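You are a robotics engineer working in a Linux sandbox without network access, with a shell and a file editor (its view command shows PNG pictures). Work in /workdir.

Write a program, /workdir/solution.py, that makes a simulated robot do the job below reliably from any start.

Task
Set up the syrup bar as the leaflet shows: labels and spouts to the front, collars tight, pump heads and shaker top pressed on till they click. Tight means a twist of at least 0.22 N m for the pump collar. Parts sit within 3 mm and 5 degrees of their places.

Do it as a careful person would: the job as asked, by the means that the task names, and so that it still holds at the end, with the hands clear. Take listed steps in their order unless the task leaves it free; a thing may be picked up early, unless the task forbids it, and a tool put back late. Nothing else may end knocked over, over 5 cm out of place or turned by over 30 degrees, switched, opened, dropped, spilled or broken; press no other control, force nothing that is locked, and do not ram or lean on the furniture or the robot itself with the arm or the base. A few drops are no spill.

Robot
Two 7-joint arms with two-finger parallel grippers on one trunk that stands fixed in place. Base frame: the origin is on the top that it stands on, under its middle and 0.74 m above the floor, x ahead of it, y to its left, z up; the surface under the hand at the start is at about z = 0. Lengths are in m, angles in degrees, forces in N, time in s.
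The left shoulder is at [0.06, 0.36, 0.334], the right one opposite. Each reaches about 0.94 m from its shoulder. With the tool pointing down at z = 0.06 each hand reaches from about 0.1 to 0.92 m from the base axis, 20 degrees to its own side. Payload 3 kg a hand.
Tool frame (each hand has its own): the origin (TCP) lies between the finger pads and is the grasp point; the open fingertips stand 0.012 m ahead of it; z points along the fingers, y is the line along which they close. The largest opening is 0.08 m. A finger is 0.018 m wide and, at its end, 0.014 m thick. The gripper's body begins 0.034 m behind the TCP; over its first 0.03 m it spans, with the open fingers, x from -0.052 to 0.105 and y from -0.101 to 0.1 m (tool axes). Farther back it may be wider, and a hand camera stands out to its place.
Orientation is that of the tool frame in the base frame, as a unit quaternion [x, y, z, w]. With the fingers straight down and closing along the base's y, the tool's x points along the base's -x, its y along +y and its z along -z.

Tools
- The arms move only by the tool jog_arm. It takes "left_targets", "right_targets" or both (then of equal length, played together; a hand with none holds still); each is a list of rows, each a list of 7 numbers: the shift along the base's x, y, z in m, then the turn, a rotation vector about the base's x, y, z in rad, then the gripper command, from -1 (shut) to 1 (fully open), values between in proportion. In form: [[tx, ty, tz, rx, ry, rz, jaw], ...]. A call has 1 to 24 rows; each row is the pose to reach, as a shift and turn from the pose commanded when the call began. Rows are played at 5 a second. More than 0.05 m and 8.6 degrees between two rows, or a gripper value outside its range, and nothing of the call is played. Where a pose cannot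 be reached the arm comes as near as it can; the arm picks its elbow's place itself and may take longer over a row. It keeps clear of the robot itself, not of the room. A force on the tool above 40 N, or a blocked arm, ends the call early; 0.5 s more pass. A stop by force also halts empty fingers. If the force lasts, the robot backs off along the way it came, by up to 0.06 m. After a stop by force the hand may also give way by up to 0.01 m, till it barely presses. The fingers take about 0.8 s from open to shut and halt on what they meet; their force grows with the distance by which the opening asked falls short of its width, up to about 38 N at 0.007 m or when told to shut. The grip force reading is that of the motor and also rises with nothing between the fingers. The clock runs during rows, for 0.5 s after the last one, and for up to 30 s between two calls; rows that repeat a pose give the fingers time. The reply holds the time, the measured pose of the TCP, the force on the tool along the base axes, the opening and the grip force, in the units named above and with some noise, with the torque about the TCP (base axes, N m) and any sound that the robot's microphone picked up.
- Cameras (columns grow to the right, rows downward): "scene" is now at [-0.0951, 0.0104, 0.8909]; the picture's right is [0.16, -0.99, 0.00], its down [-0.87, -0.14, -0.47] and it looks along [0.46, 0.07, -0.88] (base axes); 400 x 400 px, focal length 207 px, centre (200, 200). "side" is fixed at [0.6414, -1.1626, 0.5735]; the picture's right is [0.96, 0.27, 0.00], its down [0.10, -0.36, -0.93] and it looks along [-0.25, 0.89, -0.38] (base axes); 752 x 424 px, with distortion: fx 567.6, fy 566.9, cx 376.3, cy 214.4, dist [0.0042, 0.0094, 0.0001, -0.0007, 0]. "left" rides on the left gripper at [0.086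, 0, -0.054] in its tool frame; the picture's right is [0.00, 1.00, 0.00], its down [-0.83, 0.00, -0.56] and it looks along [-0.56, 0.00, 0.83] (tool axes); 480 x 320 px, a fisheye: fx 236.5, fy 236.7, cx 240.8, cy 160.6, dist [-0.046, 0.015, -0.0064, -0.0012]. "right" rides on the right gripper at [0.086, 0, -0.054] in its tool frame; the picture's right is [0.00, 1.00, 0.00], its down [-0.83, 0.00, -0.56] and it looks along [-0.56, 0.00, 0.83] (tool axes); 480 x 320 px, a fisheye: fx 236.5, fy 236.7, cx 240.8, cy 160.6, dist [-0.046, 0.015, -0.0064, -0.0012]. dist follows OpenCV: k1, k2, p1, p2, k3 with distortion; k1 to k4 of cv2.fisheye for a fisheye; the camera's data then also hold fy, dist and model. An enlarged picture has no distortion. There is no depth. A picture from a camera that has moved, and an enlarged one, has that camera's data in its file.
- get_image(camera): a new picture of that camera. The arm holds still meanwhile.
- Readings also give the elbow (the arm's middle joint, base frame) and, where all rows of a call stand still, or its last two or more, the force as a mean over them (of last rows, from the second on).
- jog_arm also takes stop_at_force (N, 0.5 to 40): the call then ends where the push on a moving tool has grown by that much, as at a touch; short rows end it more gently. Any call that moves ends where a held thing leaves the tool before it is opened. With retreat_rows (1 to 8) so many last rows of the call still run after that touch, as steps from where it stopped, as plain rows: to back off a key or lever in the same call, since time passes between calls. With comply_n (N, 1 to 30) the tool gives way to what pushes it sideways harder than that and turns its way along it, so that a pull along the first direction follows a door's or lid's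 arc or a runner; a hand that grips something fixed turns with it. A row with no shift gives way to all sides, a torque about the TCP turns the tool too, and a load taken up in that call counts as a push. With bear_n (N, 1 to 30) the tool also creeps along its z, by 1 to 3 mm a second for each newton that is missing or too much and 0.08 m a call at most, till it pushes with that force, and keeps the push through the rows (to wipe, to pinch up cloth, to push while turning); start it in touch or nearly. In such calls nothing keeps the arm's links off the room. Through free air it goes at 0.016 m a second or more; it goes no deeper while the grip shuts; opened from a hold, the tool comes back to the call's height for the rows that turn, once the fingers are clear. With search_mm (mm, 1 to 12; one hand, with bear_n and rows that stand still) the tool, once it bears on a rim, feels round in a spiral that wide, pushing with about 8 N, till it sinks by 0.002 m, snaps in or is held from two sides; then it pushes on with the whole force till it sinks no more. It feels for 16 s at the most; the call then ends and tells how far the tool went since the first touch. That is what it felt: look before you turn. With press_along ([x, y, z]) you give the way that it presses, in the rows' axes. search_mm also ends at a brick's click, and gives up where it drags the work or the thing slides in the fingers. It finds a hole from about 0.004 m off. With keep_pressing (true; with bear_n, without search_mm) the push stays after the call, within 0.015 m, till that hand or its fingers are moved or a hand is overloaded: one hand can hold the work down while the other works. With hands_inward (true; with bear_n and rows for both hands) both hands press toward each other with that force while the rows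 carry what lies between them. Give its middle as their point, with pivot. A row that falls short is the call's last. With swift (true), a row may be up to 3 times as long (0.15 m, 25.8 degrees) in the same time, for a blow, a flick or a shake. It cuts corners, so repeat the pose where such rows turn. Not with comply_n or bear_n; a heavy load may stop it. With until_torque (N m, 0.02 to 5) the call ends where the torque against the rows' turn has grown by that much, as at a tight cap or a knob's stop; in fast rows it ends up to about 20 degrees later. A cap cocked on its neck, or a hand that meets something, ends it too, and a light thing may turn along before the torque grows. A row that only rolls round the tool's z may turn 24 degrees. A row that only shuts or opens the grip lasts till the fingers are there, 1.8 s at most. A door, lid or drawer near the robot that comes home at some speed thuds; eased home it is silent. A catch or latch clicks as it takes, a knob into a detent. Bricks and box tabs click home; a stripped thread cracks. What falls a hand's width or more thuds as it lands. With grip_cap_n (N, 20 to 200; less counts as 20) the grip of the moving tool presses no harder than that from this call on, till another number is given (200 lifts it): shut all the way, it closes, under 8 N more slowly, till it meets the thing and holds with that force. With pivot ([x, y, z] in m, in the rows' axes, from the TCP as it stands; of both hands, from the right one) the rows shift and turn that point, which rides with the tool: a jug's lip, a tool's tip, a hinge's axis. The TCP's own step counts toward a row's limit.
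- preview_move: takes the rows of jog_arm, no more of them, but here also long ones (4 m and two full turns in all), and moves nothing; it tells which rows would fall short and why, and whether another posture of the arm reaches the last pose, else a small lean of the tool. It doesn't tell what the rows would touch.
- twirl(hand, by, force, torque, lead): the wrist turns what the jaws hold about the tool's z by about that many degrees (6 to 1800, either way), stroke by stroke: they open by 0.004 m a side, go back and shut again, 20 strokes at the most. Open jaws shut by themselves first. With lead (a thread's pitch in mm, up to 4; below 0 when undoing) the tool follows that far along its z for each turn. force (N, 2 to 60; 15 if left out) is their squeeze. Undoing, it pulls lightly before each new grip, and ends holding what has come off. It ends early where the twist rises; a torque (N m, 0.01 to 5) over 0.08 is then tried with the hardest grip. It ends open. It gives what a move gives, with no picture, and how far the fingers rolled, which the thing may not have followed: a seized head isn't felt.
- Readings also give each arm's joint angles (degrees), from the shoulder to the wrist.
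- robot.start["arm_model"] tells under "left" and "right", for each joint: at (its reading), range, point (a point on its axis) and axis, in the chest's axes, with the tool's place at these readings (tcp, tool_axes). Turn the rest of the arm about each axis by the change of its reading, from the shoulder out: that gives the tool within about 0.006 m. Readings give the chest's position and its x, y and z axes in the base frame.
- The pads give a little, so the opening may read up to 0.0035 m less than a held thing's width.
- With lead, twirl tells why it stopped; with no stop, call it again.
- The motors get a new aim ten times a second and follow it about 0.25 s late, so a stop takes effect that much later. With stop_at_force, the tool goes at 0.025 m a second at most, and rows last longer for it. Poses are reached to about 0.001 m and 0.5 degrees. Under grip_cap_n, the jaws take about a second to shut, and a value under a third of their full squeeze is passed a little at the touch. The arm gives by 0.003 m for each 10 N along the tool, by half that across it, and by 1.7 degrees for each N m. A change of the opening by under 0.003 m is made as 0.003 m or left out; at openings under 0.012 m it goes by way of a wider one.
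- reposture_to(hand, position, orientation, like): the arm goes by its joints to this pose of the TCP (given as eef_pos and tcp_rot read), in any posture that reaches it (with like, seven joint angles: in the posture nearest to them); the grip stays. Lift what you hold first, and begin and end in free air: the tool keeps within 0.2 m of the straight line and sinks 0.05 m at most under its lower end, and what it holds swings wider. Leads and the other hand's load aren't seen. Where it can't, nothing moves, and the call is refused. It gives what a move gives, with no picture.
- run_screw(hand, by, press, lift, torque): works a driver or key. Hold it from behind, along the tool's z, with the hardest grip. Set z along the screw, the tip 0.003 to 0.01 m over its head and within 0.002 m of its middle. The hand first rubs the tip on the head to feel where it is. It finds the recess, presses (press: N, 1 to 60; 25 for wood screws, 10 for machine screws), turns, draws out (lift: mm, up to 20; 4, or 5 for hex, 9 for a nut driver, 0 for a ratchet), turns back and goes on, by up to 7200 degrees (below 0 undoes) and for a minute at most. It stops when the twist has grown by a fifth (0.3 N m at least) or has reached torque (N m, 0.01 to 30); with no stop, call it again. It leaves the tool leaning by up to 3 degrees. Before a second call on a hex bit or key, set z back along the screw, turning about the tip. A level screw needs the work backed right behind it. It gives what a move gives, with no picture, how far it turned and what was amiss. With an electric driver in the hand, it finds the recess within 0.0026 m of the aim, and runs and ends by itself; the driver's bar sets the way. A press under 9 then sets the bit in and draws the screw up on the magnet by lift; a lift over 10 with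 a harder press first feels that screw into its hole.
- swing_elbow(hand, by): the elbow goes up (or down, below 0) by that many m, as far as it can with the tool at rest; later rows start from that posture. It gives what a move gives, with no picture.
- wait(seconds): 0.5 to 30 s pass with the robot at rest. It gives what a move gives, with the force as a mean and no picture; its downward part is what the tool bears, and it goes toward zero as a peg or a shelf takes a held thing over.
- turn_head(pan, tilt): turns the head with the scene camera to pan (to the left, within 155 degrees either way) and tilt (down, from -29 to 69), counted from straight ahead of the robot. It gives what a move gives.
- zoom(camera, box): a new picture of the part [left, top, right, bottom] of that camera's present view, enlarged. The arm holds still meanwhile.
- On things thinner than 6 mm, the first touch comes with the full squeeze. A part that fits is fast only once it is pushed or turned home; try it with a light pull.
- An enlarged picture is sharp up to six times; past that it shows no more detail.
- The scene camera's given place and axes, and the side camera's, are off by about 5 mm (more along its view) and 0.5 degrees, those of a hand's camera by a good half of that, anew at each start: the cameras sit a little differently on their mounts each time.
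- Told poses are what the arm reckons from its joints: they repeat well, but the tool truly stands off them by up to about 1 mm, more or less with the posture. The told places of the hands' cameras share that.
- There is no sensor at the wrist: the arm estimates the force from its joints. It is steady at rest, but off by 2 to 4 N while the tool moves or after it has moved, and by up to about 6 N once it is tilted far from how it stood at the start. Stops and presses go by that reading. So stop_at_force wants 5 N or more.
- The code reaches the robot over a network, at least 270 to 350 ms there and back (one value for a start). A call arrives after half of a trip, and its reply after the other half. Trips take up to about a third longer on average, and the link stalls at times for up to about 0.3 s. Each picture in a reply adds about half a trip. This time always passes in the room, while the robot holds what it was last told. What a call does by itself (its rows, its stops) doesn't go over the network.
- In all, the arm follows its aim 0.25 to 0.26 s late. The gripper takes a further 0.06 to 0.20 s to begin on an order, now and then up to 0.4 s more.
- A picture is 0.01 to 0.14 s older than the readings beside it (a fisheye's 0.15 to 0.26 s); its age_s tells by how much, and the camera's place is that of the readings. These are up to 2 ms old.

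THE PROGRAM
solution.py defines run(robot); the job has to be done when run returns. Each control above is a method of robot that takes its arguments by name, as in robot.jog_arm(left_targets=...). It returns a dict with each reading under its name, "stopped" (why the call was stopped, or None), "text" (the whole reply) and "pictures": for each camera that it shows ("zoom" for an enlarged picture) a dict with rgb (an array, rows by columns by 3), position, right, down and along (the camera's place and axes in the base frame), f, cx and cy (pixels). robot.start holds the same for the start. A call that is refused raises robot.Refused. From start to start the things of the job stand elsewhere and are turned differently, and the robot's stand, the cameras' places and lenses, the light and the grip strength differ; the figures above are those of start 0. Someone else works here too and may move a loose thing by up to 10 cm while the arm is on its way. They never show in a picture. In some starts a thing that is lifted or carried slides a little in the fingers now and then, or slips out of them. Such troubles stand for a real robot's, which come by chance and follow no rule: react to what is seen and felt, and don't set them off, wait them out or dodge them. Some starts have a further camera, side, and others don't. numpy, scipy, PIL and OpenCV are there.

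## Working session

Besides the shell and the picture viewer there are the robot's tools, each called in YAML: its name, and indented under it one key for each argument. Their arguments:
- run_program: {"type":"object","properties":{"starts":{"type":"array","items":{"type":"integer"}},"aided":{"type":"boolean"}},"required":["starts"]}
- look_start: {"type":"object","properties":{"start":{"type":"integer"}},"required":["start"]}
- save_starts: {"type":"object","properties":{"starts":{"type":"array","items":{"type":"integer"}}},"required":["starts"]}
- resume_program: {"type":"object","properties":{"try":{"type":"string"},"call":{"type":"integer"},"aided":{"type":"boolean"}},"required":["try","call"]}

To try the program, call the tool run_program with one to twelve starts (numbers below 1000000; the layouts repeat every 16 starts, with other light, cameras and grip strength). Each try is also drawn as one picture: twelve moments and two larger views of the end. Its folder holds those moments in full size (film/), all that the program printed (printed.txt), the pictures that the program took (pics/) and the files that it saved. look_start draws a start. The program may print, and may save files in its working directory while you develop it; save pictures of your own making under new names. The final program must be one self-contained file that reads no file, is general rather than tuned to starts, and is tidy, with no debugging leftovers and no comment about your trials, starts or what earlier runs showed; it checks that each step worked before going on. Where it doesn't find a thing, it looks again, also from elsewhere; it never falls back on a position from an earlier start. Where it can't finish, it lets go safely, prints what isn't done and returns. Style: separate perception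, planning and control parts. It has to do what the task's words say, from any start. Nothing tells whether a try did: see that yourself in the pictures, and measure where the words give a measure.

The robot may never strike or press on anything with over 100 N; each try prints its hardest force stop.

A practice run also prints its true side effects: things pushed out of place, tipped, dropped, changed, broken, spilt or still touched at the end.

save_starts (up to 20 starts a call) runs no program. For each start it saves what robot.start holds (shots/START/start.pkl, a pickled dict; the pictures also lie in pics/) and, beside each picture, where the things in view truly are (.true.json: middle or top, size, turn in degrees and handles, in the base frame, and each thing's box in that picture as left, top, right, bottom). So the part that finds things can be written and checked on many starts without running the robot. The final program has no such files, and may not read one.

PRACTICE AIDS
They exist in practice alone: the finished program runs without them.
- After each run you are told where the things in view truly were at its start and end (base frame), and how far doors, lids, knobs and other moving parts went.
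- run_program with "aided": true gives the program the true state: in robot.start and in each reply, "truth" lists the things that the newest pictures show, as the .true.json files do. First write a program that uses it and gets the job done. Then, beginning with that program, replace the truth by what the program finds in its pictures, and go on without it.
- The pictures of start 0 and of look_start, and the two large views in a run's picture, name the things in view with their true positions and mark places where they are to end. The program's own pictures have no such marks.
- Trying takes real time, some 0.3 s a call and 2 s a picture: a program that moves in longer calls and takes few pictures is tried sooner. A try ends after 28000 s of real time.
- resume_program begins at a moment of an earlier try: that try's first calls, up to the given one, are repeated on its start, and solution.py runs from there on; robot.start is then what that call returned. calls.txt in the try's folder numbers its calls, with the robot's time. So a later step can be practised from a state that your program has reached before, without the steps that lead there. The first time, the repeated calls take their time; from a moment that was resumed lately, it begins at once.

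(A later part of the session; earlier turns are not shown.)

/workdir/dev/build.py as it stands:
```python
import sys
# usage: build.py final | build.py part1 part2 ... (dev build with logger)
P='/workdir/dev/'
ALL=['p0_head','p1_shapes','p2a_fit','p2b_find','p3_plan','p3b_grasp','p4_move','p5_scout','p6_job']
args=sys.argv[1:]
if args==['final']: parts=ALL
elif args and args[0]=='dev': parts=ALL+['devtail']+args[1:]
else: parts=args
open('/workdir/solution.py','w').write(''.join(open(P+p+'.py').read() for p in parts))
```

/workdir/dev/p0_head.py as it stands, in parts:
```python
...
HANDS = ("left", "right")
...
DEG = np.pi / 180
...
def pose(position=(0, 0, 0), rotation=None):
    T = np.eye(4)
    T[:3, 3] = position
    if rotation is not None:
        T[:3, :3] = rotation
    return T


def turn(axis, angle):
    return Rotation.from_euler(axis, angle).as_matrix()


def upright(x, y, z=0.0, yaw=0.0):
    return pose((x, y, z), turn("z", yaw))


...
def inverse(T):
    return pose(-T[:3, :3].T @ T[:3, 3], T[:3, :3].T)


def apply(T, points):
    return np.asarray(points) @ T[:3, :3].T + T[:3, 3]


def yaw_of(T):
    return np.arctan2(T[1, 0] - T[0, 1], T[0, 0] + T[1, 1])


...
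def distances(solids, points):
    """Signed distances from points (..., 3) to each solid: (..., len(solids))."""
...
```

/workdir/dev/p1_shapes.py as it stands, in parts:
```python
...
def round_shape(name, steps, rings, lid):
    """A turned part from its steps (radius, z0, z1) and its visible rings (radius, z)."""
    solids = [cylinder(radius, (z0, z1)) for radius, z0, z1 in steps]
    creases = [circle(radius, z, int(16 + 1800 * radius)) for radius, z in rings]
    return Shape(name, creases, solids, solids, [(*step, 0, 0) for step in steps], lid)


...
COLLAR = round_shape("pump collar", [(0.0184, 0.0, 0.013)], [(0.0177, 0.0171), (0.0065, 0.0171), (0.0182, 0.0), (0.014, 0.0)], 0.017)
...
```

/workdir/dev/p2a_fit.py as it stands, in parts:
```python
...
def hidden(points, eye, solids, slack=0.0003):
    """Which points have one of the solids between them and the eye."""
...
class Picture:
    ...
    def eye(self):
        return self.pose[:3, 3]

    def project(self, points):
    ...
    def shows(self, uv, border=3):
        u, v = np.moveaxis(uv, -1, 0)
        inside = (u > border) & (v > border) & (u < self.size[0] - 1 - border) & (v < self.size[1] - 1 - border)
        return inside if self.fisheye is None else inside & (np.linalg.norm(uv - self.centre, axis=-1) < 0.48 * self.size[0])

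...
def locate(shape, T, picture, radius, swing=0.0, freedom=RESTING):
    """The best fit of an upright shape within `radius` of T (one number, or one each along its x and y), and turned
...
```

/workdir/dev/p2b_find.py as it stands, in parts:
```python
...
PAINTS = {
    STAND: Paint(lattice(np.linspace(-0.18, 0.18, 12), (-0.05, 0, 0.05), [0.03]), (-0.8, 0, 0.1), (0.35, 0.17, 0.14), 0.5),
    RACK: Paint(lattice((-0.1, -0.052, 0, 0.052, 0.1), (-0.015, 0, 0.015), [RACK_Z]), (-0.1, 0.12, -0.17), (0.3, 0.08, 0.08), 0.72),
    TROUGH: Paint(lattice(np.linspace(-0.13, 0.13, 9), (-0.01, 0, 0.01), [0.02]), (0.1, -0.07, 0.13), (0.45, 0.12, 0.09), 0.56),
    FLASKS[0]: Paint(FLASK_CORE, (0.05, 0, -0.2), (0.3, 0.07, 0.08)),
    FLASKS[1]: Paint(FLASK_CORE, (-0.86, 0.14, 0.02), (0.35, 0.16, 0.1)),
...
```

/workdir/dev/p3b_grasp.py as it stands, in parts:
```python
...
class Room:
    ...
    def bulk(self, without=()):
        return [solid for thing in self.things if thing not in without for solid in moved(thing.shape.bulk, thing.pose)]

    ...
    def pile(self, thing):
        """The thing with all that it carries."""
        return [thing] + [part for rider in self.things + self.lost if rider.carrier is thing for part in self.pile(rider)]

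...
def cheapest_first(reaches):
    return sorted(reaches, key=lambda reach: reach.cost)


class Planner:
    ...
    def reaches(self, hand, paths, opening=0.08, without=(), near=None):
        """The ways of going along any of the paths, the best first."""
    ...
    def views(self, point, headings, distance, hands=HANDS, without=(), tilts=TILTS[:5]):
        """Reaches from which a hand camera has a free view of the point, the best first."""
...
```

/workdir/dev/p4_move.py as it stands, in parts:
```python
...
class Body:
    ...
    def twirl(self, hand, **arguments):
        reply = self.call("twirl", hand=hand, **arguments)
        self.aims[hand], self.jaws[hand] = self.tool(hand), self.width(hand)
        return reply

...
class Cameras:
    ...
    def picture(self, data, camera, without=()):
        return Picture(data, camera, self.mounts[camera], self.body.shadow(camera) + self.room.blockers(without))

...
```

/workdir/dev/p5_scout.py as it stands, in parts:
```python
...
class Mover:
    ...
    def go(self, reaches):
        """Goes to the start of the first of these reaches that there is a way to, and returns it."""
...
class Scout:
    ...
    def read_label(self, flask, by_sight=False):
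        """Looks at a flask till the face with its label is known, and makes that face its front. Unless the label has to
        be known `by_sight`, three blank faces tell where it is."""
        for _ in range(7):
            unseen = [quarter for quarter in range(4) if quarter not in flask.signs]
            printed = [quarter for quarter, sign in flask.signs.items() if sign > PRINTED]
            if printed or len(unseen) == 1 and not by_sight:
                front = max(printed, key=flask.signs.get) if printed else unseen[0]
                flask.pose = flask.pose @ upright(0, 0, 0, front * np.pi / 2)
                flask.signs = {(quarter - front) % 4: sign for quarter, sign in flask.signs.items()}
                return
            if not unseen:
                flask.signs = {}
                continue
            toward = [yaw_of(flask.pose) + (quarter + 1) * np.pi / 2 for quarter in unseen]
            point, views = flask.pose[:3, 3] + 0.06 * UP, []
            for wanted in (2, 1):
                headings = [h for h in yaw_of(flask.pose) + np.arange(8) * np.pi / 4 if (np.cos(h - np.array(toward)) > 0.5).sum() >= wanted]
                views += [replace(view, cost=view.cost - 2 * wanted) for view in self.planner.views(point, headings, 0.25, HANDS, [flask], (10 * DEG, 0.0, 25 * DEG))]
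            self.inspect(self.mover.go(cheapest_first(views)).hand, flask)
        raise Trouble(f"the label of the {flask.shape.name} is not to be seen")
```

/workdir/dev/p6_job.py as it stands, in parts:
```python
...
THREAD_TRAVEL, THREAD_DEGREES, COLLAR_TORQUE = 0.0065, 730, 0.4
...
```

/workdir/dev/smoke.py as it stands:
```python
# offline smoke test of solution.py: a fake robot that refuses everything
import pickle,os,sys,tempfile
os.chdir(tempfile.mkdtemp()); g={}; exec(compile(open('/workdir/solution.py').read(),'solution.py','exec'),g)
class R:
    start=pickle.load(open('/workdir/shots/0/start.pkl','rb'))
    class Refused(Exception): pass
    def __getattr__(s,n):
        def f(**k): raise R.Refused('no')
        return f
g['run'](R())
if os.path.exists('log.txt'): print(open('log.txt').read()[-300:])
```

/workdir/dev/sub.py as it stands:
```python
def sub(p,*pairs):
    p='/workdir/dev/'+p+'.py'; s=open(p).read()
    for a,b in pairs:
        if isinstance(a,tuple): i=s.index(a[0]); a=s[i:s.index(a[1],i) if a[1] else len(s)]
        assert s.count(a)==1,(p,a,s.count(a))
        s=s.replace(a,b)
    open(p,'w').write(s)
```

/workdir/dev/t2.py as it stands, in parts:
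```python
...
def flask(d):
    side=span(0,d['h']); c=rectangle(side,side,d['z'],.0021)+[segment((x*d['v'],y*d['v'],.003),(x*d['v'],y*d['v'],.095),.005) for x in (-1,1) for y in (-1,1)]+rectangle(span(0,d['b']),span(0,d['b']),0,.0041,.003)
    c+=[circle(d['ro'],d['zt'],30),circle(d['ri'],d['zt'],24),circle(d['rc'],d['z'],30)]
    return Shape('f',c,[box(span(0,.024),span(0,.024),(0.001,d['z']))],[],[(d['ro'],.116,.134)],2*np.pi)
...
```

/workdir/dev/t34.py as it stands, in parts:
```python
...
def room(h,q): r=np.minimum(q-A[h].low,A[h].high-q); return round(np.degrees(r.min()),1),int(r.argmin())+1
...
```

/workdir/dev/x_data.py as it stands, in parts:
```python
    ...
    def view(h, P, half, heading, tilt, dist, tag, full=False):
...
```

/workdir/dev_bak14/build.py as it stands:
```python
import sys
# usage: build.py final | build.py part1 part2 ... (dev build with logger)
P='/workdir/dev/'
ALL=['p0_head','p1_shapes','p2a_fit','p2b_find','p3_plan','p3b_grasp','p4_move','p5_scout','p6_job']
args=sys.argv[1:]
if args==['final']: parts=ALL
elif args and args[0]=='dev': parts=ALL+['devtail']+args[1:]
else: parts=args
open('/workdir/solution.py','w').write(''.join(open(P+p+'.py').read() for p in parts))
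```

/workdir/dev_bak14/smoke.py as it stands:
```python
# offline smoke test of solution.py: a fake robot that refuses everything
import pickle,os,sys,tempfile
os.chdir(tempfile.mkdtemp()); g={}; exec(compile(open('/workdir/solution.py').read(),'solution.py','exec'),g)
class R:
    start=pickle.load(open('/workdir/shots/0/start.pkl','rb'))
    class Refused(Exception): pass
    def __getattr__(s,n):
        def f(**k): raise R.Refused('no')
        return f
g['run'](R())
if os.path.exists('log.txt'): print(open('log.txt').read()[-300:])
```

```bash
cd /workdir && awk 'length>140 {print FILENAME": "FNR": "length": "$0}' dev/p[0-6]*.py
```

```text
dev/p1_shapes.py: 210: 146: PUMP = round_shape("pump", [(0.003, 0.001, 0.064), (0.009, 0.081, 0.116), (0.0136, 0.116, 0.1175), (0.006, 0.1175, 0.145), (0.004, 0.146, 0.155)],
dev/p2a_fit.py: 204: 144:         state = state + np.linalg.solve(np.diag(freedom ** -2.0) + J.T @ (J * weight[:, None]), J.T @ (weight * offsets) - state / freedom ** 2)
dev/p2a_fit.py: 301: 144:     guesses = [tool @ pose(rotation=turn("y", pitch)) @ inverse(tool) @ G for pitch in pitches for G in [firm.pose] + rolled[::2] * (rolls > 0)]
dev/p2b_find.py: 50: 149:     paint = replace(PAINTS[COLLAR], tint=(-0.75, 0.25, -0.65), spread=(0.45, 0.15, 0.2), clarity=0.7) if shape.kind is COLLAR else PAINTS[shape.kind]
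dev/p3b_grasp.py: 236: 144:             rows += [(8, *apply(solid.frame, along * np.eye(3)[axis]), radius) for along in np.linspace(-end, end, int(1.5 * end / radius) + 2)]
dev/p5_scout.py: 185: 144:         self.unseen &= ~(inside & picture.shows(picture.project(self.ground), 20) & ~hidden(self.ground, picture.eye, picture.blockers, -0.012))
dev/p5_scout.py: 201: 159:         points = self.ground[self.unseen & (np.abs(self.ground[:, 1] - left + 0.65) < 0.6) & (distances(self.room.bulk() + bases, self.ground).min(1) > 0.015)]
dev/p5_scout.py: 334: 148:             fits = [(0.03 * (shape is thing.shape and not yaw), shape, locate(shape, thing.pose @ upright(0, 0, 0, yaw), picture, 0.025, np.pi / 2))
dev/p5_scout.py: 360: 141:                 headings = [h for h in yaw_of(flask.pose) + np.arange(8) * np.pi / 4 if (np.cos(h - np.array(toward)) > 0.5).sum() >= wanted]
dev/p5_scout.py: 361: 166:                 views += [replace(view, cost=view.cost - 2 * wanted) for view in self.planner.views(point, headings, 0.25, HANDS, [flask], (10 * DEG, 0.0, 25 * DEG))]
dev/p6_job.py: 141: 155:         reach = self.mover.go(cheapest_first(reach for hand in HANDS for reach in self.planner.reaches(hand, paths, 0.0, self.room.pile(site.base.thing))))
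dev/p6_job.py: 165: 143:                 body.twirl(hand, by=-float(turned + 90), force=45, torque=2 * COLLAR_TORQUE, lead=-1000 * THREAD_TRAVEL * 360 / THREAD_DEGREES)
```

```bash
cd /workdir && cat > /tmp/e.py <<'EOF'
exec(open('/workdir/dev/sub.py').read())
sub('p1_shapes',("PUMP = round_shape(\"pump\", [(0.003, 0.001, 0.064), (0.009, 0.081, 0.116), (0.0136, 0.116, 0.1175), (0.006, 0.1175, 0.145), (0.004, 0.146, 0.155)],",
 "PUMP = round_shape(\"pump\", [(0.003, 0.001, 0.064), (0.009, 0.081, 0.116), (0.0136, 0.116, 0.1175), (0.006, 0.1175, 0.145),\n                            (0.004, 0.146, 0.155)],"))
sub('p2a_fit',("        state = state + np.linalg.solve(np.diag(freedom ** -2.0) + J.T @ (J * weight[:, None]), J.T @ (weight * offsets) - state / freedom ** 2)",
 "        stiffness = np.diag(freedom ** -2.0) + J.T @ (J * weight[:, None])\n        state = state + np.linalg.solve(stiffness, J.T @ (weight * offsets) - state / freedom ** 2)"),
 ("    guesses = [tool @ pose(rotation=turn(\"y\", pitch)) @ inverse(tool) @ G for pitch in pitches for G in [firm.pose] + rolled[::2] * (rolls > 0)]",
  "    guesses = [tool @ pose(rotation=turn(\"y\", pitch)) @ inverse(tool) @ G\n               for pitch in pitches for G in [firm.pose] + rolled[::2] * (rolls > 0)]"))
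sub('p2b_find',("    paint = replace(PAINTS[COLLAR], tint=(-0.75, 0.25, -0.65), spread=(0.45, 0.15, 0.2), clarity=0.7) if shape.kind is COLLAR else PAINTS[shape.kind]",
 "    paint = PAINTS[shape.kind]\n    if shape.kind is COLLAR:\n        paint = replace(paint, tint=(-0.75, 0.25, -0.65), spread=(0.45, 0.15, 0.2), clarity=0.7)"))
sub('p3b_grasp',("            rows += [(8, *apply(solid.frame, along * np.eye(3)[axis]), radius) for along in np.linspace(-end, end, int(1.5 * end / radius) + 2)]",
 "            places = np.linspace(-end, end, int(1.5 * end / radius) + 2)\n            rows += [(8, *apply(solid.frame, along * np.eye(3)[axis]), radius) for along in places]"))
sub('p5_scout',("        self.unseen &= ~(inside & picture.shows(picture.project(self.ground), 20) & ~hidden(self.ground, picture.eye, picture.blockers, -0.012))",
 "        in_view = picture.shows(picture.project(self.ground), 20) & ~hidden(self.ground, picture.eye, picture.blockers, -0.012)\n        self.unseen &= ~(inside & in_view)"),
 ("        points = self.ground[self.unseen & (np.abs(self.ground[:, 1] - left + 0.65) < 0.6) & (distances(self.room.bulk() + bases, self.ground).min(1) > 0.015)]",
  "        bare = (np.abs(self.ground[:, 1] - left + 0.65) < 0.6) & (distances(self.room.bulk() + bases, self.ground).min(1) > 0.015)\n        points = self.ground[self.unseen & bare]"),
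 ("            fits = [(0.03 * (shape is thing.shape and not yaw), shape, locate(shape, thing.pose @ upright(0, 0, 0, yaw), picture, 0.025, np.pi / 2))",
  "            fits = [(0.03 * (shape is thing.shape and not yaw), shape,\n                     locate(shape, thing.pose @ upright(0, 0, 0, yaw), picture, 0.025, np.pi / 2))"),
 ("                headings = [h for h in yaw_of(flask.pose) + np.arange(8) * np.pi / 4 if (np.cos(h - np.array(toward)) > 0.5).sum() >= wanted]\n                views += [replace(view, cost=view.cost - 2 * wanted) for view in self.planner.views(point, headings, 0.25, HANDS, [flask], (10 * DEG, 0.0, 25 * DEG))]",
  "                headings = [h for h in yaw_of(flask.pose) + np.arange(8) * np.pi / 4 if (np.cos(h - toward) > 0.5).sum() >= wanted]\n                views += [replace(view, cost=view.cost - 2 * wanted)\n                          for view in self.planner.views(point, headings, 0.25, HANDS, [flask], (10 * DEG, 0.0, 25 * DEG))]"),
 ("            toward = [yaw_of(flask.pose) + (quarter + 1) * np.pi / 2 for quarter in unseen]",
  "            toward = yaw_of(flask.pose) + (np.array(unseen) + 1) * np.pi / 2"))
sub('p6_job',("        reach = self.mover.go(cheapest_first(reach for hand in HANDS for reach in self.planner.reaches(hand, paths, 0.0, self.room.pile(site.base.thing))))",
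 "        pile = self.room.pile(site.base.thing)\n        reach = self.mover.go(cheapest_first(reach for hand in HANDS for reach in self.planner.reaches(hand, paths, 0.0, pile)))"),
 ("                body.twirl(hand, by=-float(turned + 90), force=45, torque=2 * COLLAR_TORQUE, lead=-1000 * THREAD_TRAVEL * 360 / THREAD_DEGREES)",
  "                body.twirl(hand, by=-float(turned + 90), force=45, torque=2 * COLLAR_TORQUE,\n                           lead=-1000 * THREAD_TRAVEL * 360 / THREAD_DEGREES)"))
EOF
python3 /tmp/e.py; awk 'length>140 {print FILENAME": "FNR": "length": "$0}' dev/p[0-6]*.py; sed -n 205,216p dev/p1_shapes.py; sed -n 44,60p dev/p2b_find.py; grep -n stiffness dev/p2a_fit.py
```

```text
RACK_Z, RACKED_Z, RACK_HOLES = 0.122, 0.006, (-0.078, -0.026, 0.026, 0.078)
STAND, TROUGH, HEAD, TOP = stand_shape(), trough_shape(), head_shape(), top_shape()
FLASKS = [flask_shape(flavour + " flask") for flavour in ("cake batter", "chocolate", "raspberry", "mint")]
RACK, LEAFLET = rack_shape(), leaflet_shape()
PUMP = round_shape("pump", [(0.003, 0.001, 0.064), (0.009, 0.081, 0.116), (0.0136, 0.116, 0.1175), (0.006, 0.1175, 0.145),
                            (0.004, 0.146, 0.155)],
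                   [(0.003, 0.0005), (0.0135, 0.1175), (0.006, 0.1448), (0.004, 0.155), (0.003, 0.156)], 0.1175)
COLLAR = round_shape("pump collar", [(0.0184, 0.0, 0.013)], [(0.0177, 0.0171), (0.0065, 0.0171), (0.0182, 0.0), (0.014, 0.0)], 0.017)
COLLAR.opaque = COLLAR.bulk = COLLAR.bulk + [cylinder(0.0177, (0.013, 0.0171))]
SHAKER = round_shape("sprinkle shaker", [(0.022, 0.002, 0.0547)],
                     [(0.0215, 0.0007), (0.022, 0.0547), (0.0191, 0.0579), (0.0168, 0.0579), (0.0195, 0.0676), (0.0164, 0.0683)], 0.03)
    TOP: Paint(rings(0.0177, 0.01, 0.018), (0.1, -0.08, 0.14), (0.6, 0.15, 0.12), 0.48),
}


def fallen_paint(shape):
    """A fallen part shows its tint about its axis, and fewer of its edges."""
    paint = PAINTS[shape.kind]
    if shape.kind is COLLAR:
        paint = replace(paint, tint=(-0.75, 0.25, -0.65), spread=(0.45, 0.15, 0.2), clarity=0.7)
    heights = paint.core[:, 2] if shape.kind in FLASKS else apply(inverse(shape.rest), shape.lid * UP)[2]
    core = apply(shape.rest, paint.core * [0.5, 0.5, 0] + np.outer(heights, UP)) if shape.righted is shape.kind else paint.core
    return replace(paint, core=core, clarity=0.85 * paint.clarity)


PAINTS.update({shape: fallen_paint(shape) for kind in PAINTS for shape in FALLEN.get(kind, [])})
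PAINTS[LYING_PUMP] = Paint(
    apply(LYING_PUMP.rest, np.vstack([lattice([0], [0], np.arange(0.03, 0.15, 0.015)), lattice([0], span(0, 0.005), (0.085, 0.11))])),
204:        stiffness = np.diag(freedom ** -2.0) + J.T @ (J * weight[:, None])
205:        state = state + np.linalg.solve(stiffness, J.T @ (weight * offsets) - state / freedom ** 2)
```

```bash
cd /workdir && python3 dev/build.py final && python3 dev/smoke.py | tail -2 | cut -c1-100; cat dev/chk.py; ls runs/046_start228 runs/046_start228/film | head -60
```

```text
Stopped: the table could not be surveyed.
Not done, or not confirmed: drip trough, cake batter flask, chocolate flask, raspberry flask, mint f
# chk.py RUNPREFIX : verdict per start, and v/a.png with the end views
import sys,glob,re,pickle,os,collections; sys.path.insert(0,'/workdir/dev')
from lib import *
ims=[]
for d in sorted(glob.glob(f'/workdir/runs/{sys.argv[1]}_start*'),key=lambda d:int(d.split('start')[1])):
    L=open(d+'/log.txt').read().split('\n'); s=d.split('start')[1]; out=[]
    if os.path.exists(d+'/end.png'): ims.append(label(bright(cv2.imread(d+'/end.png')[...,::-1].copy()),s))
    tr=pickle.load(open(d+'/end.pkl','rb')) if os.path.exists(d+'/end.pkl') else []
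    st=[t for t in tr if t['name']=='syrup stand']; worst=[0,0]
    for t in tr if st else []:
        a=np.radians(st[0]['yaw']); R=np.array([[np.cos(a),np.sin(a)],[-np.sin(a),np.cos(a)]]); p=np.r_[R@(np.array(t['centre'][:2])-st[0]['centre'][:2]),t['centre'][2]]*1000
        n=t['name']; X=np.array([-152,-76,0,76]); fl=[k for k,f in enumerate(('cake','choc','rasp','mint')) if n.startswith(f)]; x=X[fl[0]] if fl else X[np.abs(X-p[0]).argmin()]
        want={'drip trough':(-38,-33.5,26),'pump':(x,25.5,113),'pump collar':(x,25.5,147),'pump head':(x,5,190.5),'sprinkle shaker':(152,25.5,50),'shaker top':(152,25.5,82)}.get(n,(x,25.5,83.5) if fl else None)
        if want is None: continue
        e=np.linalg.norm(p-want); y=abs((t['yaw']-st[0]['yaw']+180)%360-180) if fl or n=='pump head' else abs((t['yaw']-st[0]['yaw']+90)%180-90) if 'trough' in n else 0
        worst=[max(worst[0],e),max(worst[1],y)]
        if e>2.7 or y>3.5 or t['tilt']>2: out.append(f"OFF {n} {(p-want).round(1)} {y:.0f}deg tilt {t['tilt']}")
    snaps=sum('snap' in l or 'click' in l for l in L if l.startswith('#')); tight=sum('torque asked for' in l for l in L)
    tt=[float(m[1]) for l in L for m in [re.search(r' t (\d+\.\d) p',l)] if m]
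    c=collections.Counter(l[3:] for l in L if l.startswith('!!'))
    bad=[f"#{m[1]} {m[2].split(' 0.')[0][-14:]} {max(np.abs(e)):.1f}" for l in L for m in [re.search(r'#(\d+) (in hand|measure.*?) \d.*?ERR \[(.*?)\]',l)] if m for e in [np.array(m[3].split(),float)] if np.abs(e).max()>4]
    print(s,f'{tt[-1]:.0f}s worst {worst[0]:.1f}mm {worst[1]:.0f}deg snaps {snaps} tight {tight}','thuds',sum('thud' in l for l in L),'spiral',sum('search_mm' in l for l in L),'|','; '.join(k+(f' x{v}' if v>1 else '') for k,v in c.items())[:600],*out,'| bad fits' if bad else '',*bad[:5])
save('a.png',grid(ims,4))
runs/046_start228:
calls.txt
cp_122.pkl
cp_142.pkl
cp_167.pkl
cp_193.pkl
cp_220.pkl
cp_243.pkl
cp_268.pkl
cp_289.pkl
cp_327.pkl
cp_366.pkl
cp_38.pkl
cp_411.pkl
cp_434.pkl
cp_459.pkl
cp_484.pkl
cp_505.pkl
cp_530.pkl
cp_555.pkl
cp_557.pkl
cp_559.pkl
cp_561.pkl
cp_69.pkl
cp_94.pkl
end.pkl
end.png
film
film.png
fits.pkl
log.txt
pics
pics.pkl
printed.txt
solution.py

runs/046_start228/film:
00_0s.png
01_48s.png
02_104s.png
03_130s.png
04_180s.png
05_263s.png
06_375s.png
07_520s.png
08_806s.png
09_1037s.png
10_1215s.png
11_1344s.png
```

```bash
cd /workdir && grep -n "except\|suppress(" dev/p[0-6]*.py; grep -l Traceback runs/0[34]*/printed.txt | head
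```

```text
dev/p4_move.py:27:        except self.robot.Refused as refusal:
dev/p4_move.py:102:            with suppress(Refusal):
dev/p5_scout.py:216:            with suppress(NoWay):
dev/p6_job.py:202:        with suppress(Trouble):
dev/p6_job.py:243:        with suppress(Trouble):
dev/p6_job.py:246:            with suppress(Trouble):
dev/p6_job.py:248:            with suppress(Trouble):
dev/p6_job.py:253:        with suppress(Trouble):
dev/p6_job.py:380:        except Missing:
dev/p6_job.py:414:            except Trouble as trouble:
dev/p6_job.py:424:            except Trouble as trouble:
dev/p6_job.py:436:    except Trouble as trouble:
```

run_program:
  starts: [400,401,402,403,404,405,406,407,408,409]

```text
start 400: the program ran to its end; ended at 1529 s after 636 calls; force stops 3, the hardest at 43 N; side effects: none; picture: runs/047_start400/film.png
truly, at the start (base frame, m): syrup stand middle [0.432, 0.036, 0.022], turned -90.0 degrees; drip trough middle [0.323, 0.05, 0.01], turned -90.0 degrees; cake batter syrup flask middle [0.605, 0.294, 0.068], turned 87.0 degrees; pump middle [0.488, -0.253, 0.084], turned -92.0 degrees; chocolate syrup flask middle [0.335, 0.304, 0.068], turned 155.0 degrees; pump middle [0.487, -0.305, 0.084], turned -92.0 degrees; raspberry syrup flask middle [0.313, 0.541, 0.068], turned 54.0 degrees; pump middle [0.485, -0.357, 0.084], turned -92.0 degrees; mint syrup flask middle [0.101, 0.201, 0.068], turned -18.0 degrees; pump middle [0.483, -0.409, 0.084], turned -92.0 degrees; sprinkle shaker middle [0.417, 0.443, 0.034], turned -180.0 degrees; pump collar middle [0.208, -0.178, 0.009], turned -122.0 degrees; pump head middle [0.353, -0.217, 0.011], turned -10.0 degrees; pump collar middle [0.259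, -0.303, 0.009], turned -68.0 degrees; pump head middle [0.384, -0.378, 0.011], turned 140.0 degrees; pump collar middle [0.179, -0.299, 0.009], turned -75.0 degrees
truly, at the end (base frame, m): syrup stand middle [0.432, 0.036, 0.022], turned -90.0 degrees; drip trough middle [0.398, 0.074, 0.026], turned -90.0 degrees; cake batter syrup flask middle [0.457, 0.187, 0.084], turned -89.0 degrees; pump middle [0.457, 0.187, 0.113], turned -59.0 degrees; chocolate syrup flask middle [0.457, 0.111, 0.084], turned -90.0 degrees; pump middle [0.458, 0.111, 0.113], turned -30.0 degrees; raspberry syrup flask middle [0.457, 0.036, 0.084], turned -89.0 degrees; pump middle [0.457, 0.036, 0.113], turned -29.0 degrees; mint syrup flask middle [0.458, -0.04, 0.084], turned -91.0 degrees; pump middle [0.457, -0.04, 0.113], turned -61.0 degrees; sprinkle shaker middle [0.457, -0.116, 0.05], turned 30.0 degrees; pump collar middle [0.457, 0.187, 0.147], turned -74.0 degrees; pump head middle [0.436, 0.036, 0.191], turned -90.0 degrees; pump collar middle [0.457, 0.111, 0.147], turned -74.0 degrees; pump head middle [0.436, -0.04, 0.191], turned -91.0 degrees; pump collar middle [0.457, 0.036, 0.147], turned -148.0 degrees
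collar of the raspberry flask: the pump collar is not where it was
collar of the mint flask: the pump collar is not where it was
shaker top: the shaker top is not where it was
shaker top: the hand did not get through
shaker top: the shaker top is not where it was
shaker top: the shaker top has fallen and can't be stood up
shaker top: the shaker top has fallen and can't be stood up
shaker top: the shaker top has fallen and can't be stood up
shaker top: the shaker top has fallen and can't be stood up
shaker top: the shaker top has fallen and can't be stood up
shaker top: the shaker top has fallen and can't be stood up
shaker top: the shaker top has fallen and can't be stood up
Stopped: the shaker top could not be fitted.
Not done, or not confirmed: shaker top.

start 401: the program ran to its end; ended at 1487 s after 624 calls; force stops 0; side effects: none; picture: runs/047_start401/film.png
truly, at the start (base frame, m): syrup stand middle [0.387, -0.157, 0.022], turned -89.0 degrees; drip trough middle [0.269, -0.099, 0.01], turned -87.0 degrees; cake batter syrup flask middle [0.112, 0.227, 0.068], turned -179.0 degrees; pump middle [0.536, -0.434, 0.084], turned -119.0 degrees; chocolate syrup flask middle [0.483, 0.3, 0.068], turned 24.0 degrees; pump middle [0.511, -0.48, 0.084], turned -119.0 degrees; raspberry syrup flask middle [0.478, 0.111, 0.068], turned -178.0 degrees; pump middle [0.486, -0.525, 0.084], turned -119.0 degrees; mint syrup flask middle [0.19, -0.003, 0.068], turned -14.0 degrees; pump middle [0.461, -0.571, 0.084], turned -119.0 degrees; sprinkle shaker middle [0.235, 0.3, 0.034], turned 130.0 degrees; pump collar middle [0.19, -0.337, 0.009], turned -99.0 degrees; pump head middle [0.335, -0.4, 0.011], turned 70.0 degrees; pump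 collar middle [0.241, -0.42, 0.009], turned -69.0 degrees; pump head middle [0.365, -0.509, 0.011], turned 27.0 degrees; pump collar middle [0.169, -0.524, 0.009], turned 147.0 degrees
truly, at the end (base frame, m): syrup stand middle [0.387, -0.157, 0.022], turned -89.0 degrees; drip trough middle [0.352, -0.12, 0.026], turned -89.0 degrees; cake batter syrup flask middle [0.409, -0.003, 0.084], turned -88.0 degrees; pump middle [0.41, -0.004, 0.113], turned -88.0 degrees; chocolate syrup flask middle [0.412, -0.08, 0.084], turned -89.0 degrees; pump middle [0.412, -0.08, 0.113], turned -88.0 degrees; raspberry syrup flask middle [0.412, -0.155, 0.084], turned -88.0 degrees; pump middle [0.412, -0.155, 0.113], turned -59.0 degrees; mint syrup flask middle [0.415, -0.232, 0.084], turned -90.0 degrees; pump middle [0.415, -0.232, 0.113], turned -90.0 degrees; sprinkle shaker middle [0.416, -0.308, 0.05], turned 101.0 degrees; pump collar middle [0.415, -0.232, 0.147], turned -109.0 degrees; pump head middle [0.391, -0.156, 0.191], turned -88.0 degrees; pump collar middle [0.412, -0.08, 0.147], turned 42.0 degrees; pump head middle [0.395, -0.233, 0.191], turned -88.0 degrees; pump collar middle [0.412, -0.155, 0.147], turned -104.0 degrees
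The syrup bar is set up.

start 402: the program ran to its end; ended at 1447 s after 582 calls; force stops 0; side effects: none; picture: runs/047_start402/film.png
truly, at the start (base frame, m): syrup stand middle [0.397, 0.147, 0.022], turned -90.0 degrees; drip trough middle [0.231, 0.184, 0.01], turned -83.0 degrees; cake batter syrup flask middle [0.55, 0.5, 0.068], turned 56.0 degrees; pump middle [0.496, -0.153, 0.084], turned -100.0 degrees; chocolate syrup flask middle [0.218, 0.638, 0.068], turned -21.0 degrees; pump middle [0.487, -0.204, 0.084], turned -100.0 degrees; raspberry syrup flask middle [0.457, 0.556, 0.068], turned 134.0 degrees; pump middle [0.479, -0.255, 0.084], turned -100.0 degrees; mint syrup flask middle [0.384, 0.417, 0.068], turned 37.0 degrees; pump middle [0.47, -0.307, 0.084], turned -100.0 degrees; sprinkle shaker middle [0.335, 0.574, 0.034], turned -115.0 degrees; pump collar middle [0.198, -0.012, 0.009], turned -179.0 degrees; pump head middle [0.364, -0.109, 0.011], turned 97.0 degrees; pump collar middle [0.185, -0.143, 0.009], turned -108.0 degrees; pump head middle [0.366, -0.196, 0.011], turned -7.0 degrees; pump collar middle [0.26, -0.16, 0.009], turned -89.0 degrees
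truly, at the end (base frame, m): syrup stand middle [0.397, 0.147, 0.022], turned -90.0 degrees; drip trough middle [0.363, 0.186, 0.026], turned -90.0 degrees; cake batter syrup flask middle [0.422, 0.3, 0.084], turned -89.0 degrees; pump middle [0.422, 0.299, 0.113], turned -118.0 degrees; chocolate syrup flask middle [0.421, 0.223, 0.084], turned -91.0 degrees; pump middle [0.422, 0.223, 0.113], turned -90.0 degrees; raspberry syrup flask middle [0.423, 0.147, 0.084], turned -89.0 degrees; pump middle [0.423, 0.147, 0.113], turned -57.0 degrees; mint syrup flask middle [0.423, 0.071, 0.084], turned -89.0 degrees; pump middle [0.423, 0.071, 0.113], turned -28.0 degrees; sprinkle shaker middle [0.423, -0.004, 0.05], turned -174.0 degrees; pump collar middle [0.422, 0.3, 0.147], turned -159.0 degrees; pump head middle [0.402, 0.299, 0.191], turned -90.0 degrees; pump collar middle [0.423, 0.147, 0.147], turned -78.0 degrees; pump head middle [0.401, 0.223, 0.191], turned -90.0 degrees; pump collar middle [0.421, 0.223, 0.147], turned 19.0 degrees
head of the cake batter flask: the pump head is not where it was
The syrup bar is set up.

start 403: the program ran to its end; ended at 1476 s after 616 calls; force stops 0; side effects: none; picture: runs/047_start403/film.png
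truly, at the start (base frame, m): syrup stand middle [0.392, -0.154, 0.022], turned 90.0 degrees; drip trough middle [0.24, -0.112, 0.01], turned -93.0 degrees; cake batter syrup flask middle [0.362, 0.198, 0.068], turned -29.0 degrees; pump middle [0.49, -0.406, 0.084], turned -95.0 degrees; chocolate syrup flask middle [0.118, -0.083, 0.068], turned 83.0 degrees; pump middle [0.486, -0.458, 0.084], turned -95.0 degrees; raspberry syrup flask middle [0.466, 0.236, 0.068], turned 20.0 degrees; pump middle [0.481, -0.51, 0.084], turned -95.0 degrees; mint syrup flask middle [0.133, 0.005, 0.068], turned 171.0 degrees; pump middle [0.477, -0.562, 0.084], turned -95.0 degrees; sprinkle shaker middle [0.366, 0.34, 0.034], turned -82.0 degrees; pump collar middle [0.28, -0.384, 0.009], turned -101.0 degrees; pump head middle [0.403, -0.448, 0.011], turned -7.0 degrees; pump collar middle [0.188, -0.458, 0.009], turned -57.0 degrees; pump head middle [0.333, -0.483, 0.011], turned -121.0 degrees; pump collar middle [0.208, -0.534, 0.009], turned -98.0 degrees
truly, at the end (base frame, m): syrup stand middle [0.392, -0.154, 0.022], turned 90.0 degrees; drip trough middle [0.426, -0.192, 0.026], turned -89.0 degrees; cake batter syrup flask middle [0.368, -0.306, 0.084], turned 92.0 degrees; pump middle [0.367, -0.306, 0.113], turned -88.0 degrees; chocolate syrup flask middle [0.367, -0.231, 0.084], turned 92.0 degrees; pump middle [0.367, -0.231, 0.113], turned -27.0 degrees; raspberry syrup flask middle [0.366, -0.154, 0.084], turned 91.0 degrees; pump middle [0.366, -0.153, 0.113], turned -52.0 degrees; mint syrup flask middle [0.365, -0.079, 0.084], turned 91.0 degrees; pump middle [0.366, -0.079, 0.113], turned -28.0 degrees; sprinkle shaker middle [0.366, -0.002,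 0.05], turned 128.0 degrees; pump collar middle [0.368, -0.306, 0.147], turned -54.0 degrees; pump head middle [0.386, -0.078, 0.191], turned 90.0 degrees; pump collar middle [0.366, -0.154, 0.147], turned 106.0 degrees; pump head middle [0.388, -0.306, 0.191], turned 91.0 degrees; pump collar middle [0.365, -0.079, 0.147], turned 35.0 degrees
The syrup bar is set up.

start 404: the program ran to its end; ended at 1379 s after 577 calls; force stops 0; side effects: none; picture: runs/047_start404/film.png
truly, at the start (base frame, m): syrup stand middle [0.435, -0.06, 0.022], turned -92.0 degrees; drip trough middle [0.296, -0.017, 0.01], turned -93.0 degrees; cake batter syrup flask middle [0.456, 0.334, 0.068], turned 88.0 degrees; pump middle [0.469, -0.329, 0.084], turned -96.0 degrees; chocolate syrup flask middle [0.494, 0.224, 0.068], turned -153.0 degrees; pump middle [0.463, -0.381, 0.084], turned -96.0 degrees; raspberry syrup flask middle [0.5, 0.438, 0.068], turned -49.0 degrees; pump middle [0.458, -0.433, 0.084], turned -96.0 degrees; mint syrup flask middle [0.343, 0.293, 0.068], turned 107.0 degrees; pump middle [0.453, -0.484, 0.084], turned -96.0 degrees; sprinkle shaker middle [0.327, 0.408, 0.034], turned -61.0 degrees; pump collar middle [0.185, -0.288, 0.009], turned -116.0 degrees; pump head middle [0.351, -0.298, 0.011], turned 111.0 degrees; pump collar middle [0.248, -0.316, 0.009], turned -99.0 degrees; pump head middle [0.355, -0.383, 0.011], turned 33.0 degrees; pump collar middle [0.206, -0.429, 0.009], turned -69.0 degrees
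truly, at the end (base frame, m): syrup stand middle [0.435, -0.06, 0.022], turned -92.0 degrees; drip trough middle [0.403, -0.021, 0.026], turned -92.0 degrees; cake batter syrup flask middle [0.465, 0.092, 0.084], turned -93.0 degrees; pump middle [0.466, 0.092, 0.113], turned -29.0 degrees; chocolate syrup flask middle [0.463, 0.016, 0.084], turned -90.0 degrees; pump middle [0.463, 0.016, 0.113], turned -42.0 degrees; raspberry syrup flask middle [0.461, -0.061, 0.084], turned -91.0 degrees; pump middle [0.461, -0.061, 0.113], turned -60.0 degrees; mint syrup flask middle [0.458, -0.137, 0.084], turned -91.0 degrees; pump middle [0.458, -0.138, 0.113], turned -60.0 degrees; sprinkle shaker middle [0.456, -0.213, 0.05], turned -93.0 degrees; pump collar middle [0.463, 0.016, 0.147], turned 148.0 degrees; pump head middle [0.44, -0.06, 0.191], turned -92.0 degrees; pump collar middle [0.465, 0.092, 0.147], turned -52.0 degrees; pump head middle [0.437, -0.137, 0.191], turned -92.0 degrees; pump collar middle [0.461, -0.061, 0.147], turned -140.0 degrees
shaker top: the hand did not get through
The syrup bar is set up.

start 405: the program ran to its end; ended at 1346 s after 562 calls; force stops 0; side effects: none; picture: runs/047_start405/film.png
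truly, at the start (base frame, m): syrup stand middle [0.38, -0.05, 0.022], turned -89.0 degrees; drip trough middle [0.508, 0.027, 0.01], turned -99.0 degrees; cake batter syrup flask middle [0.436, 0.244, 0.068], turned -175.0 degrees; pump middle [0.482, -0.354, 0.084], turned -105.0 degrees; chocolate syrup flask middle [0.506, 0.471, 0.068], turned 173.0 degrees; pump middle [0.468, -0.405, 0.084], turned -105.0 degrees; raspberry syrup flask middle [0.498, 0.348, 0.068], turned -135.0 degrees; pump middle [0.455, -0.455, 0.084], turned -105.0 degrees; mint syrup flask middle [0.208, 0.011, 0.068], turned 123.0 degrees; pump middle [0.442, -0.505, 0.084], turned -105.0 degrees; sprinkle shaker middle [0.23, 0.412, 0.034], turned -48.0 degrees; pump collar middle [0.168, -0.248, 0.009], turned 109.0 degrees; pump head middle [0.328, -0.306, 0.011], turned -11.0 degrees; pump collar middle [0.227, -0.219, 0.009], turned -91.0 degrees; pump head middle [0.349, -0.401, 0.011], turned -20.0 degrees; pump collar middle [0.232, -0.449, 0.009], turned -94.0 degrees
truly, at the end (base frame, m): syrup stand middle [0.38, -0.05, 0.022], turned -89.0 degrees; drip trough middle [0.347, -0.011, 0.026], turned -89.0 degrees; cake batter syrup flask middle [0.404, 0.103, 0.084], turned -90.0 degrees; pump middle [0.404, 0.103, 0.113], turned -60.0 degrees; chocolate syrup flask middle [0.404, 0.026, 0.084], turned -90.0 degrees; pump middle [0.404, 0.026, 0.113], turned -29.0 degrees; raspberry syrup flask middle [0.406, -0.05, 0.084], turned -90.0 degrees; pump middle [0.406, -0.05, 0.113], turned -59.0 degrees; mint syrup flask middle [0.406, -0.125, 0.084], turned -88.0 degrees; pump middle [0.406, -0.125, 0.113], turned -58.0 degrees; sprinkle shaker middle [0.407, -0.202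, 0.05], turned -47.0 degrees; pump collar middle [0.404, 0.026, 0.147], turned 70.0 degrees; pump head middle [0.385, -0.051, 0.191], turned -89.0 degrees; pump collar middle [0.404, 0.103, 0.147], turned -49.0 degrees; pump head middle [0.385, -0.126, 0.191], turned -87.0 degrees; pump collar middle [0.406, -0.05, 0.147], turned 43.0 degrees
The syrup bar is set up.

start 406: the program ran to its end; ended at 1404 s after 617 calls; force stops 0; side effects: none; picture: runs/047_start406/film.png
truly, at the start (base frame, m): syrup stand middle [0.367, -0.011, 0.022], turned -87.0 degrees; drip trough middle [0.174, -0.002, 0.01], turned 54.0 degrees; cake batter syrup flask middle [0.355, 0.255, 0.068], turned -160.0 degrees; pump middle [0.416, -0.355, 0.084], turned -62.0 degrees; chocolate syrup flask middle [0.583, 0.41, 0.068], turned -24.0 degrees; pump middle [0.441, -0.401, 0.084], turned -62.0 degrees; raspberry syrup flask middle [0.489, 0.021, 0.068], turned 53.0 degrees; pump middle [0.465, -0.447, 0.084], turned -62.0 degrees; mint syrup flask middle [0.513, 0.26, 0.068], turned -8.0 degrees; pump middle [0.49, -0.493, 0.084], turned -62.0 degrees; sprinkle shaker middle [0.346, 0.335, 0.034], turned -76.0 degrees; pump collar middle [0.136, -0.214, 0.009], turned 123.0 degrees; pump head middle [0.311, -0.269, 0.011], turned -3.0 degrees; pump collar middle [0.223, -0.34, 0.009], turned -136.0 degrees; pump head middle [0.328, -0.381, 0.011], turned -6.0 degrees; pump collar middle [0.227, -0.413, 0.009], turned -62.0 degrees
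truly, at the end (base frame, m): syrup stand middle [0.367, -0.011, 0.022], turned -87.0 degrees; drip trough middle [0.331, 0.026, 0.026], turned 93.0 degrees; cake batter syrup flask middle [0.385, 0.142, 0.084], turned -86.0 degrees; pump middle [0.385, 0.143, 0.113], turned -145.0 degrees; chocolate syrup flask middle [0.389, 0.066, 0.084], turned -86.0 degrees; pump middle [0.389, 0.067, 0.113], turned -26.0 degrees; raspberry syrup flask middle [0.393, -0.011, 0.084], turned -87.0 degrees; pump middle [0.393, -0.011, 0.113], turned -28.0 degrees; mint syrup flask middle [0.396, -0.086, 0.084], turned -86.0 degrees; pump middle [0.397, -0.086, 0.113], turned 4.0 degrees; sprinkle shaker middle [0.399, -0.162, 0.05], turned -103.0 degrees; pump collar middle [0.385, 0.142, 0.147], turned 111.0 degrees; pump head middle [0.373, -0.012, 0.191], turned -87.0 degrees; pump collar middle [0.389, 0.066, 0.147], turned -148.0 degrees; pump head middle [0.376, -0.087, 0.191], turned -87.0 degrees; pump collar middle [0.393, -0.011, 0.147], turned -101.0 degrees
The syrup bar is set up.

start 407: the program ran to its end; ended at 335 s after 146 calls; force stops 0; side effects: none; picture: runs/047_start407/film.png
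truly, at the start (base frame, m): syrup stand middle [0.39, 0.16, 0.022], turned -90.0 degrees; drip trough middle [0.18, 0.229, 0.01], turned -89.0 degrees; cake batter syrup flask middle [0.506, 0.184, 0.068], turned -155.0 degrees; pump middle [0.43, -0.135, 0.084], turned -58.0 degrees; chocolate syrup flask middle [0.274, 0.189, 0.068], turned -130.0 degrees; pump middle [0.457, -0.179, 0.084], turned -58.0 degrees; raspberry syrup flask middle [0.332, 0.419, 0.068], turned -6.0 degrees; pump middle [0.485, -0.223, 0.084], turned -58.0 degrees; mint syrup flask middle [0.193, 0.654, 0.068], turned -87.0 degrees; pump middle [0.512, -0.267, 0.084], turned -58.0 degrees; sprinkle shaker middle [0.368, 0.597, 0.034], turned -129.0 degrees; pump collar middle [0.233, -0.081, 0.009], turned -65.0 degrees; pump head middle [0.336, -0.086, 0.011], turned 5.0 degrees; pump collar middle [0.152, -0.124, 0.009], turned -118.0 degrees; pump head middle [0.322, -0.19, 0.011], turned -19.0 degrees; pump collar middle [0.196, -0.208, 0.009], turned -69.0 degrees
truly, at the end (base frame, m): syrup stand middle [0.39, 0.16, 0.022], turned -90.0 degrees; drip trough middle [0.356, 0.119, 0.03], turned -90.0 degrees; cake batter syrup flask middle [0.506, 0.184, 0.068], turned -155.0 degrees; pump middle [0.43, -0.135, 0.084], turned -58.0 degrees; chocolate syrup flask middle [0.274, 0.189, 0.068], turned -130.0 degrees; pump middle [0.457, -0.179, 0.084], turned -58.0 degrees; raspberry syrup flask middle [0.332, 0.419, 0.068], turned -6.0 degrees; pump middle [0.485, -0.223, 0.084], turned -58.0 degrees; mint syrup flask middle [0.193, 0.654, 0.068], turned -87.0 degrees; pump middle [0.512, -0.267, 0.084], turned -58.0 degrees; sprinkle shaker middle [0.368, 0.597, 0.034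], turned -129.0 degrees; pump collar middle [0.233, -0.081, 0.009], turned -65.0 degrees; pump head middle [0.336, -0.086, 0.011], turned 5.0 degrees; pump collar middle [0.152, -0.124, 0.009], turned -118.0 degrees; pump head middle [0.322, -0.19, 0.011], turned -19.0 degrees; pump collar middle [0.196, -0.208, 0.009], turned -69.0 degrees
drip trough: the drip trough does not go in
drip trough: the drip trough does not go in
drip trough: there is no way to get there
drip trough: there is no way to get there
drip trough: there is no way to get there
drip trough: there is no way to get there
drip trough: there is no way to get there
drip trough: there is no way to get there
drip trough: there is no way to get there
drip trough: there is no way to get there
Stopped: the drip trough could not be fitted.
Not done, or not confirmed: drip trough, cake batter flask, chocolate flask, raspberry flask, mint flask, pump of the cake batter flask, pump of the chocolate flask, pump of the raspberry flask, pump of the mint flask, collar of the cake batter flask, collar of the chocolate flask, collar of the raspberry flask, collar of the mint flask, head of the cake batter flask, head of the chocolate flask, head of the raspberry flask, head of the mint flask, sprinkle shaker, shaker top.

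start 408: the program ran to its end; ended at 1377 s after 576 calls; force stops 0; side effects: none; picture: runs/047_start408/film.png
truly, at the start (base frame, m): syrup stand middle [0.414, 0.186, 0.022], turned -88.0 degrees; drip trough middle [0.205, 0.177, 0.01], turned 53.0 degrees; cake batter syrup flask middle [0.176, 0.468, 0.068], turned -122.0 degrees; pump middle [0.433, -0.099, 0.084], turned -93.0 degrees; chocolate syrup flask middle [0.356, 0.484, 0.068], turned -156.0 degrees; pump middle [0.431, -0.151, 0.084], turned -93.0 degrees; raspberry syrup flask middle [0.63, 0.452, 0.068], turned 32.0 degrees; pump middle [0.428, -0.203, 0.084], turned -93.0 degrees; mint syrup flask middle [0.528, 0.452, 0.068], turned 110.0 degrees; pump middle [0.426, -0.255, 0.084], turned -93.0 degrees; sprinkle shaker middle [0.375, 0.628, 0.034], turned -87.0 degrees; pump collar middle [0.151, -0.005, 0.009], turned -55.0 degrees; pump head middle [0.347, -0.102, 0.011], turned 13.0 degrees; pump collar middle [0.185, -0.084, 0.009], turned -36.0 degrees; pump head middle [0.345, -0.194, 0.011], turned -9.0 degrees; pump collar middle [0.137, -0.208, 0.009], turned -126.0 degrees
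truly, at the end (base frame, m): syrup stand middle [0.414, 0.186, 0.022], turned -88.0 degrees; drip trough middle [0.38, 0.223, 0.026], turned -88.0 degrees; cake batter syrup flask middle [0.434, 0.339, 0.084], turned -88.0 degrees; pump middle [0.434, 0.339, 0.113], turned 2.0 degrees; chocolate syrup flask middle [0.437, 0.263, 0.084], turned -86.0 degrees; pump middle [0.437, 0.262, 0.113], turned -55.0 degrees; raspberry syrup flask middle [0.439, 0.187, 0.084], turned -89.0 degrees; pump middle [0.439, 0.187, 0.113], turned -59.0 degrees; mint syrup flask middle [0.443, 0.111, 0.084], turned -87.0 degrees; pump middle [0.443, 0.111, 0.113], turned -57.0 degrees; sprinkle shaker middle [0.446, 0.035, 0.05], turned 94.0 degrees; pump collar middle [0.434, 0.339, 0.147], turned 53.0 degrees; pump head middle [0.419, 0.187, 0.191], turned -88.0 degrees; pump collar middle [0.437, 0.263, 0.147], turned 76.0 degrees; pump head middle [0.422, 0.11, 0.191], turned -88.0 degrees; pump collar middle [0.443, 0.111, 0.147], turned -75.0 degrees
The syrup bar is set up.

start 409: the program ran to its end; ended at 1393 s after 603 calls; force stops 0; side effects: none; picture: runs/047_start409/film.png
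truly, at the start (base frame, m): syrup stand middle [0.422, -0.047, 0.022], turned -95.0 degrees; drip trough middle [0.189, 0.004, 0.01], turned -136.0 degrees; cake batter syrup flask middle [0.187, 0.348, 0.068], turned -8.0 degrees; pump middle [0.48, -0.364, 0.084], turned -116.0 degrees; chocolate syrup flask middle [0.507, 0.201, 0.068], turned 85.0 degrees; pump middle [0.458, -0.41, 0.084], turned -116.0 degrees; raspberry syrup flask middle [0.485, 0.35, 0.068], turned 156.0 degrees; pump middle [0.435, -0.457, 0.084], turned -116.0 degrees; mint syrup flask middle [0.395, 0.287, 0.068], turned 138.0 degrees; pump middle [0.413, -0.504, 0.084], turned -116.0 degrees; sprinkle shaker middle [0.379, 0.421, 0.034], turned 52.0 degrees; pump collar middle [0.145, -0.218, 0.009], turned 96.0 degrees; pump head middle [0.333, -0.298, 0.011], turned 4.0 degrees; pump collar middle [0.192, -0.291, 0.009], turned -72.0 degrees; pump head middle [0.336, -0.402, 0.011], turned 2.0 degrees; pump collar middle [0.234, -0.404, 0.009], turned -103.0 degrees
truly, at the end (base frame, m): syrup stand middle [0.422, -0.047, 0.022], turned -95.0 degrees; drip trough middle [0.392, -0.007, 0.026], turned -95.0 degrees; cake batter syrup flask middle [0.46, 0.102, 0.084], turned -95.0 degrees; pump middle [0.46, 0.101, 0.113], turned -94.0 degrees; chocolate syrup flask middle [0.452, 0.027, 0.084], turned -95.0 degrees; pump middle [0.452, 0.027, 0.113], turned -64.0 degrees; raspberry syrup flask middle [0.447, -0.05, 0.084], turned -96.0 degrees; pump middle [0.447, -0.05, 0.113], turned -95.0 degrees; mint syrup flask middle [0.441, -0.125, 0.084], turned -93.0 degrees; pump middle [0.441, -0.125, 0.113], turned -65.0 degrees; sprinkle shaker middle [0.434, -0.2, 0.05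], turned 76.0 degrees; pump collar middle [0.452, 0.027, 0.147], turned 173.0 degrees; pump head middle [0.426, -0.048, 0.191], turned -95.0 degrees; pump collar middle [0.447, -0.05, 0.147], turned -118.0 degrees; pump head middle [0.421, -0.124, 0.191], turned -94.0 degrees; pump collar middle [0.441, -0.125, 0.147], turned 38.0 degrees
cake batter flask: the hand did not get through
collar of the mint flask: the pump collar is not where it was
The syrup bar is set up.
```

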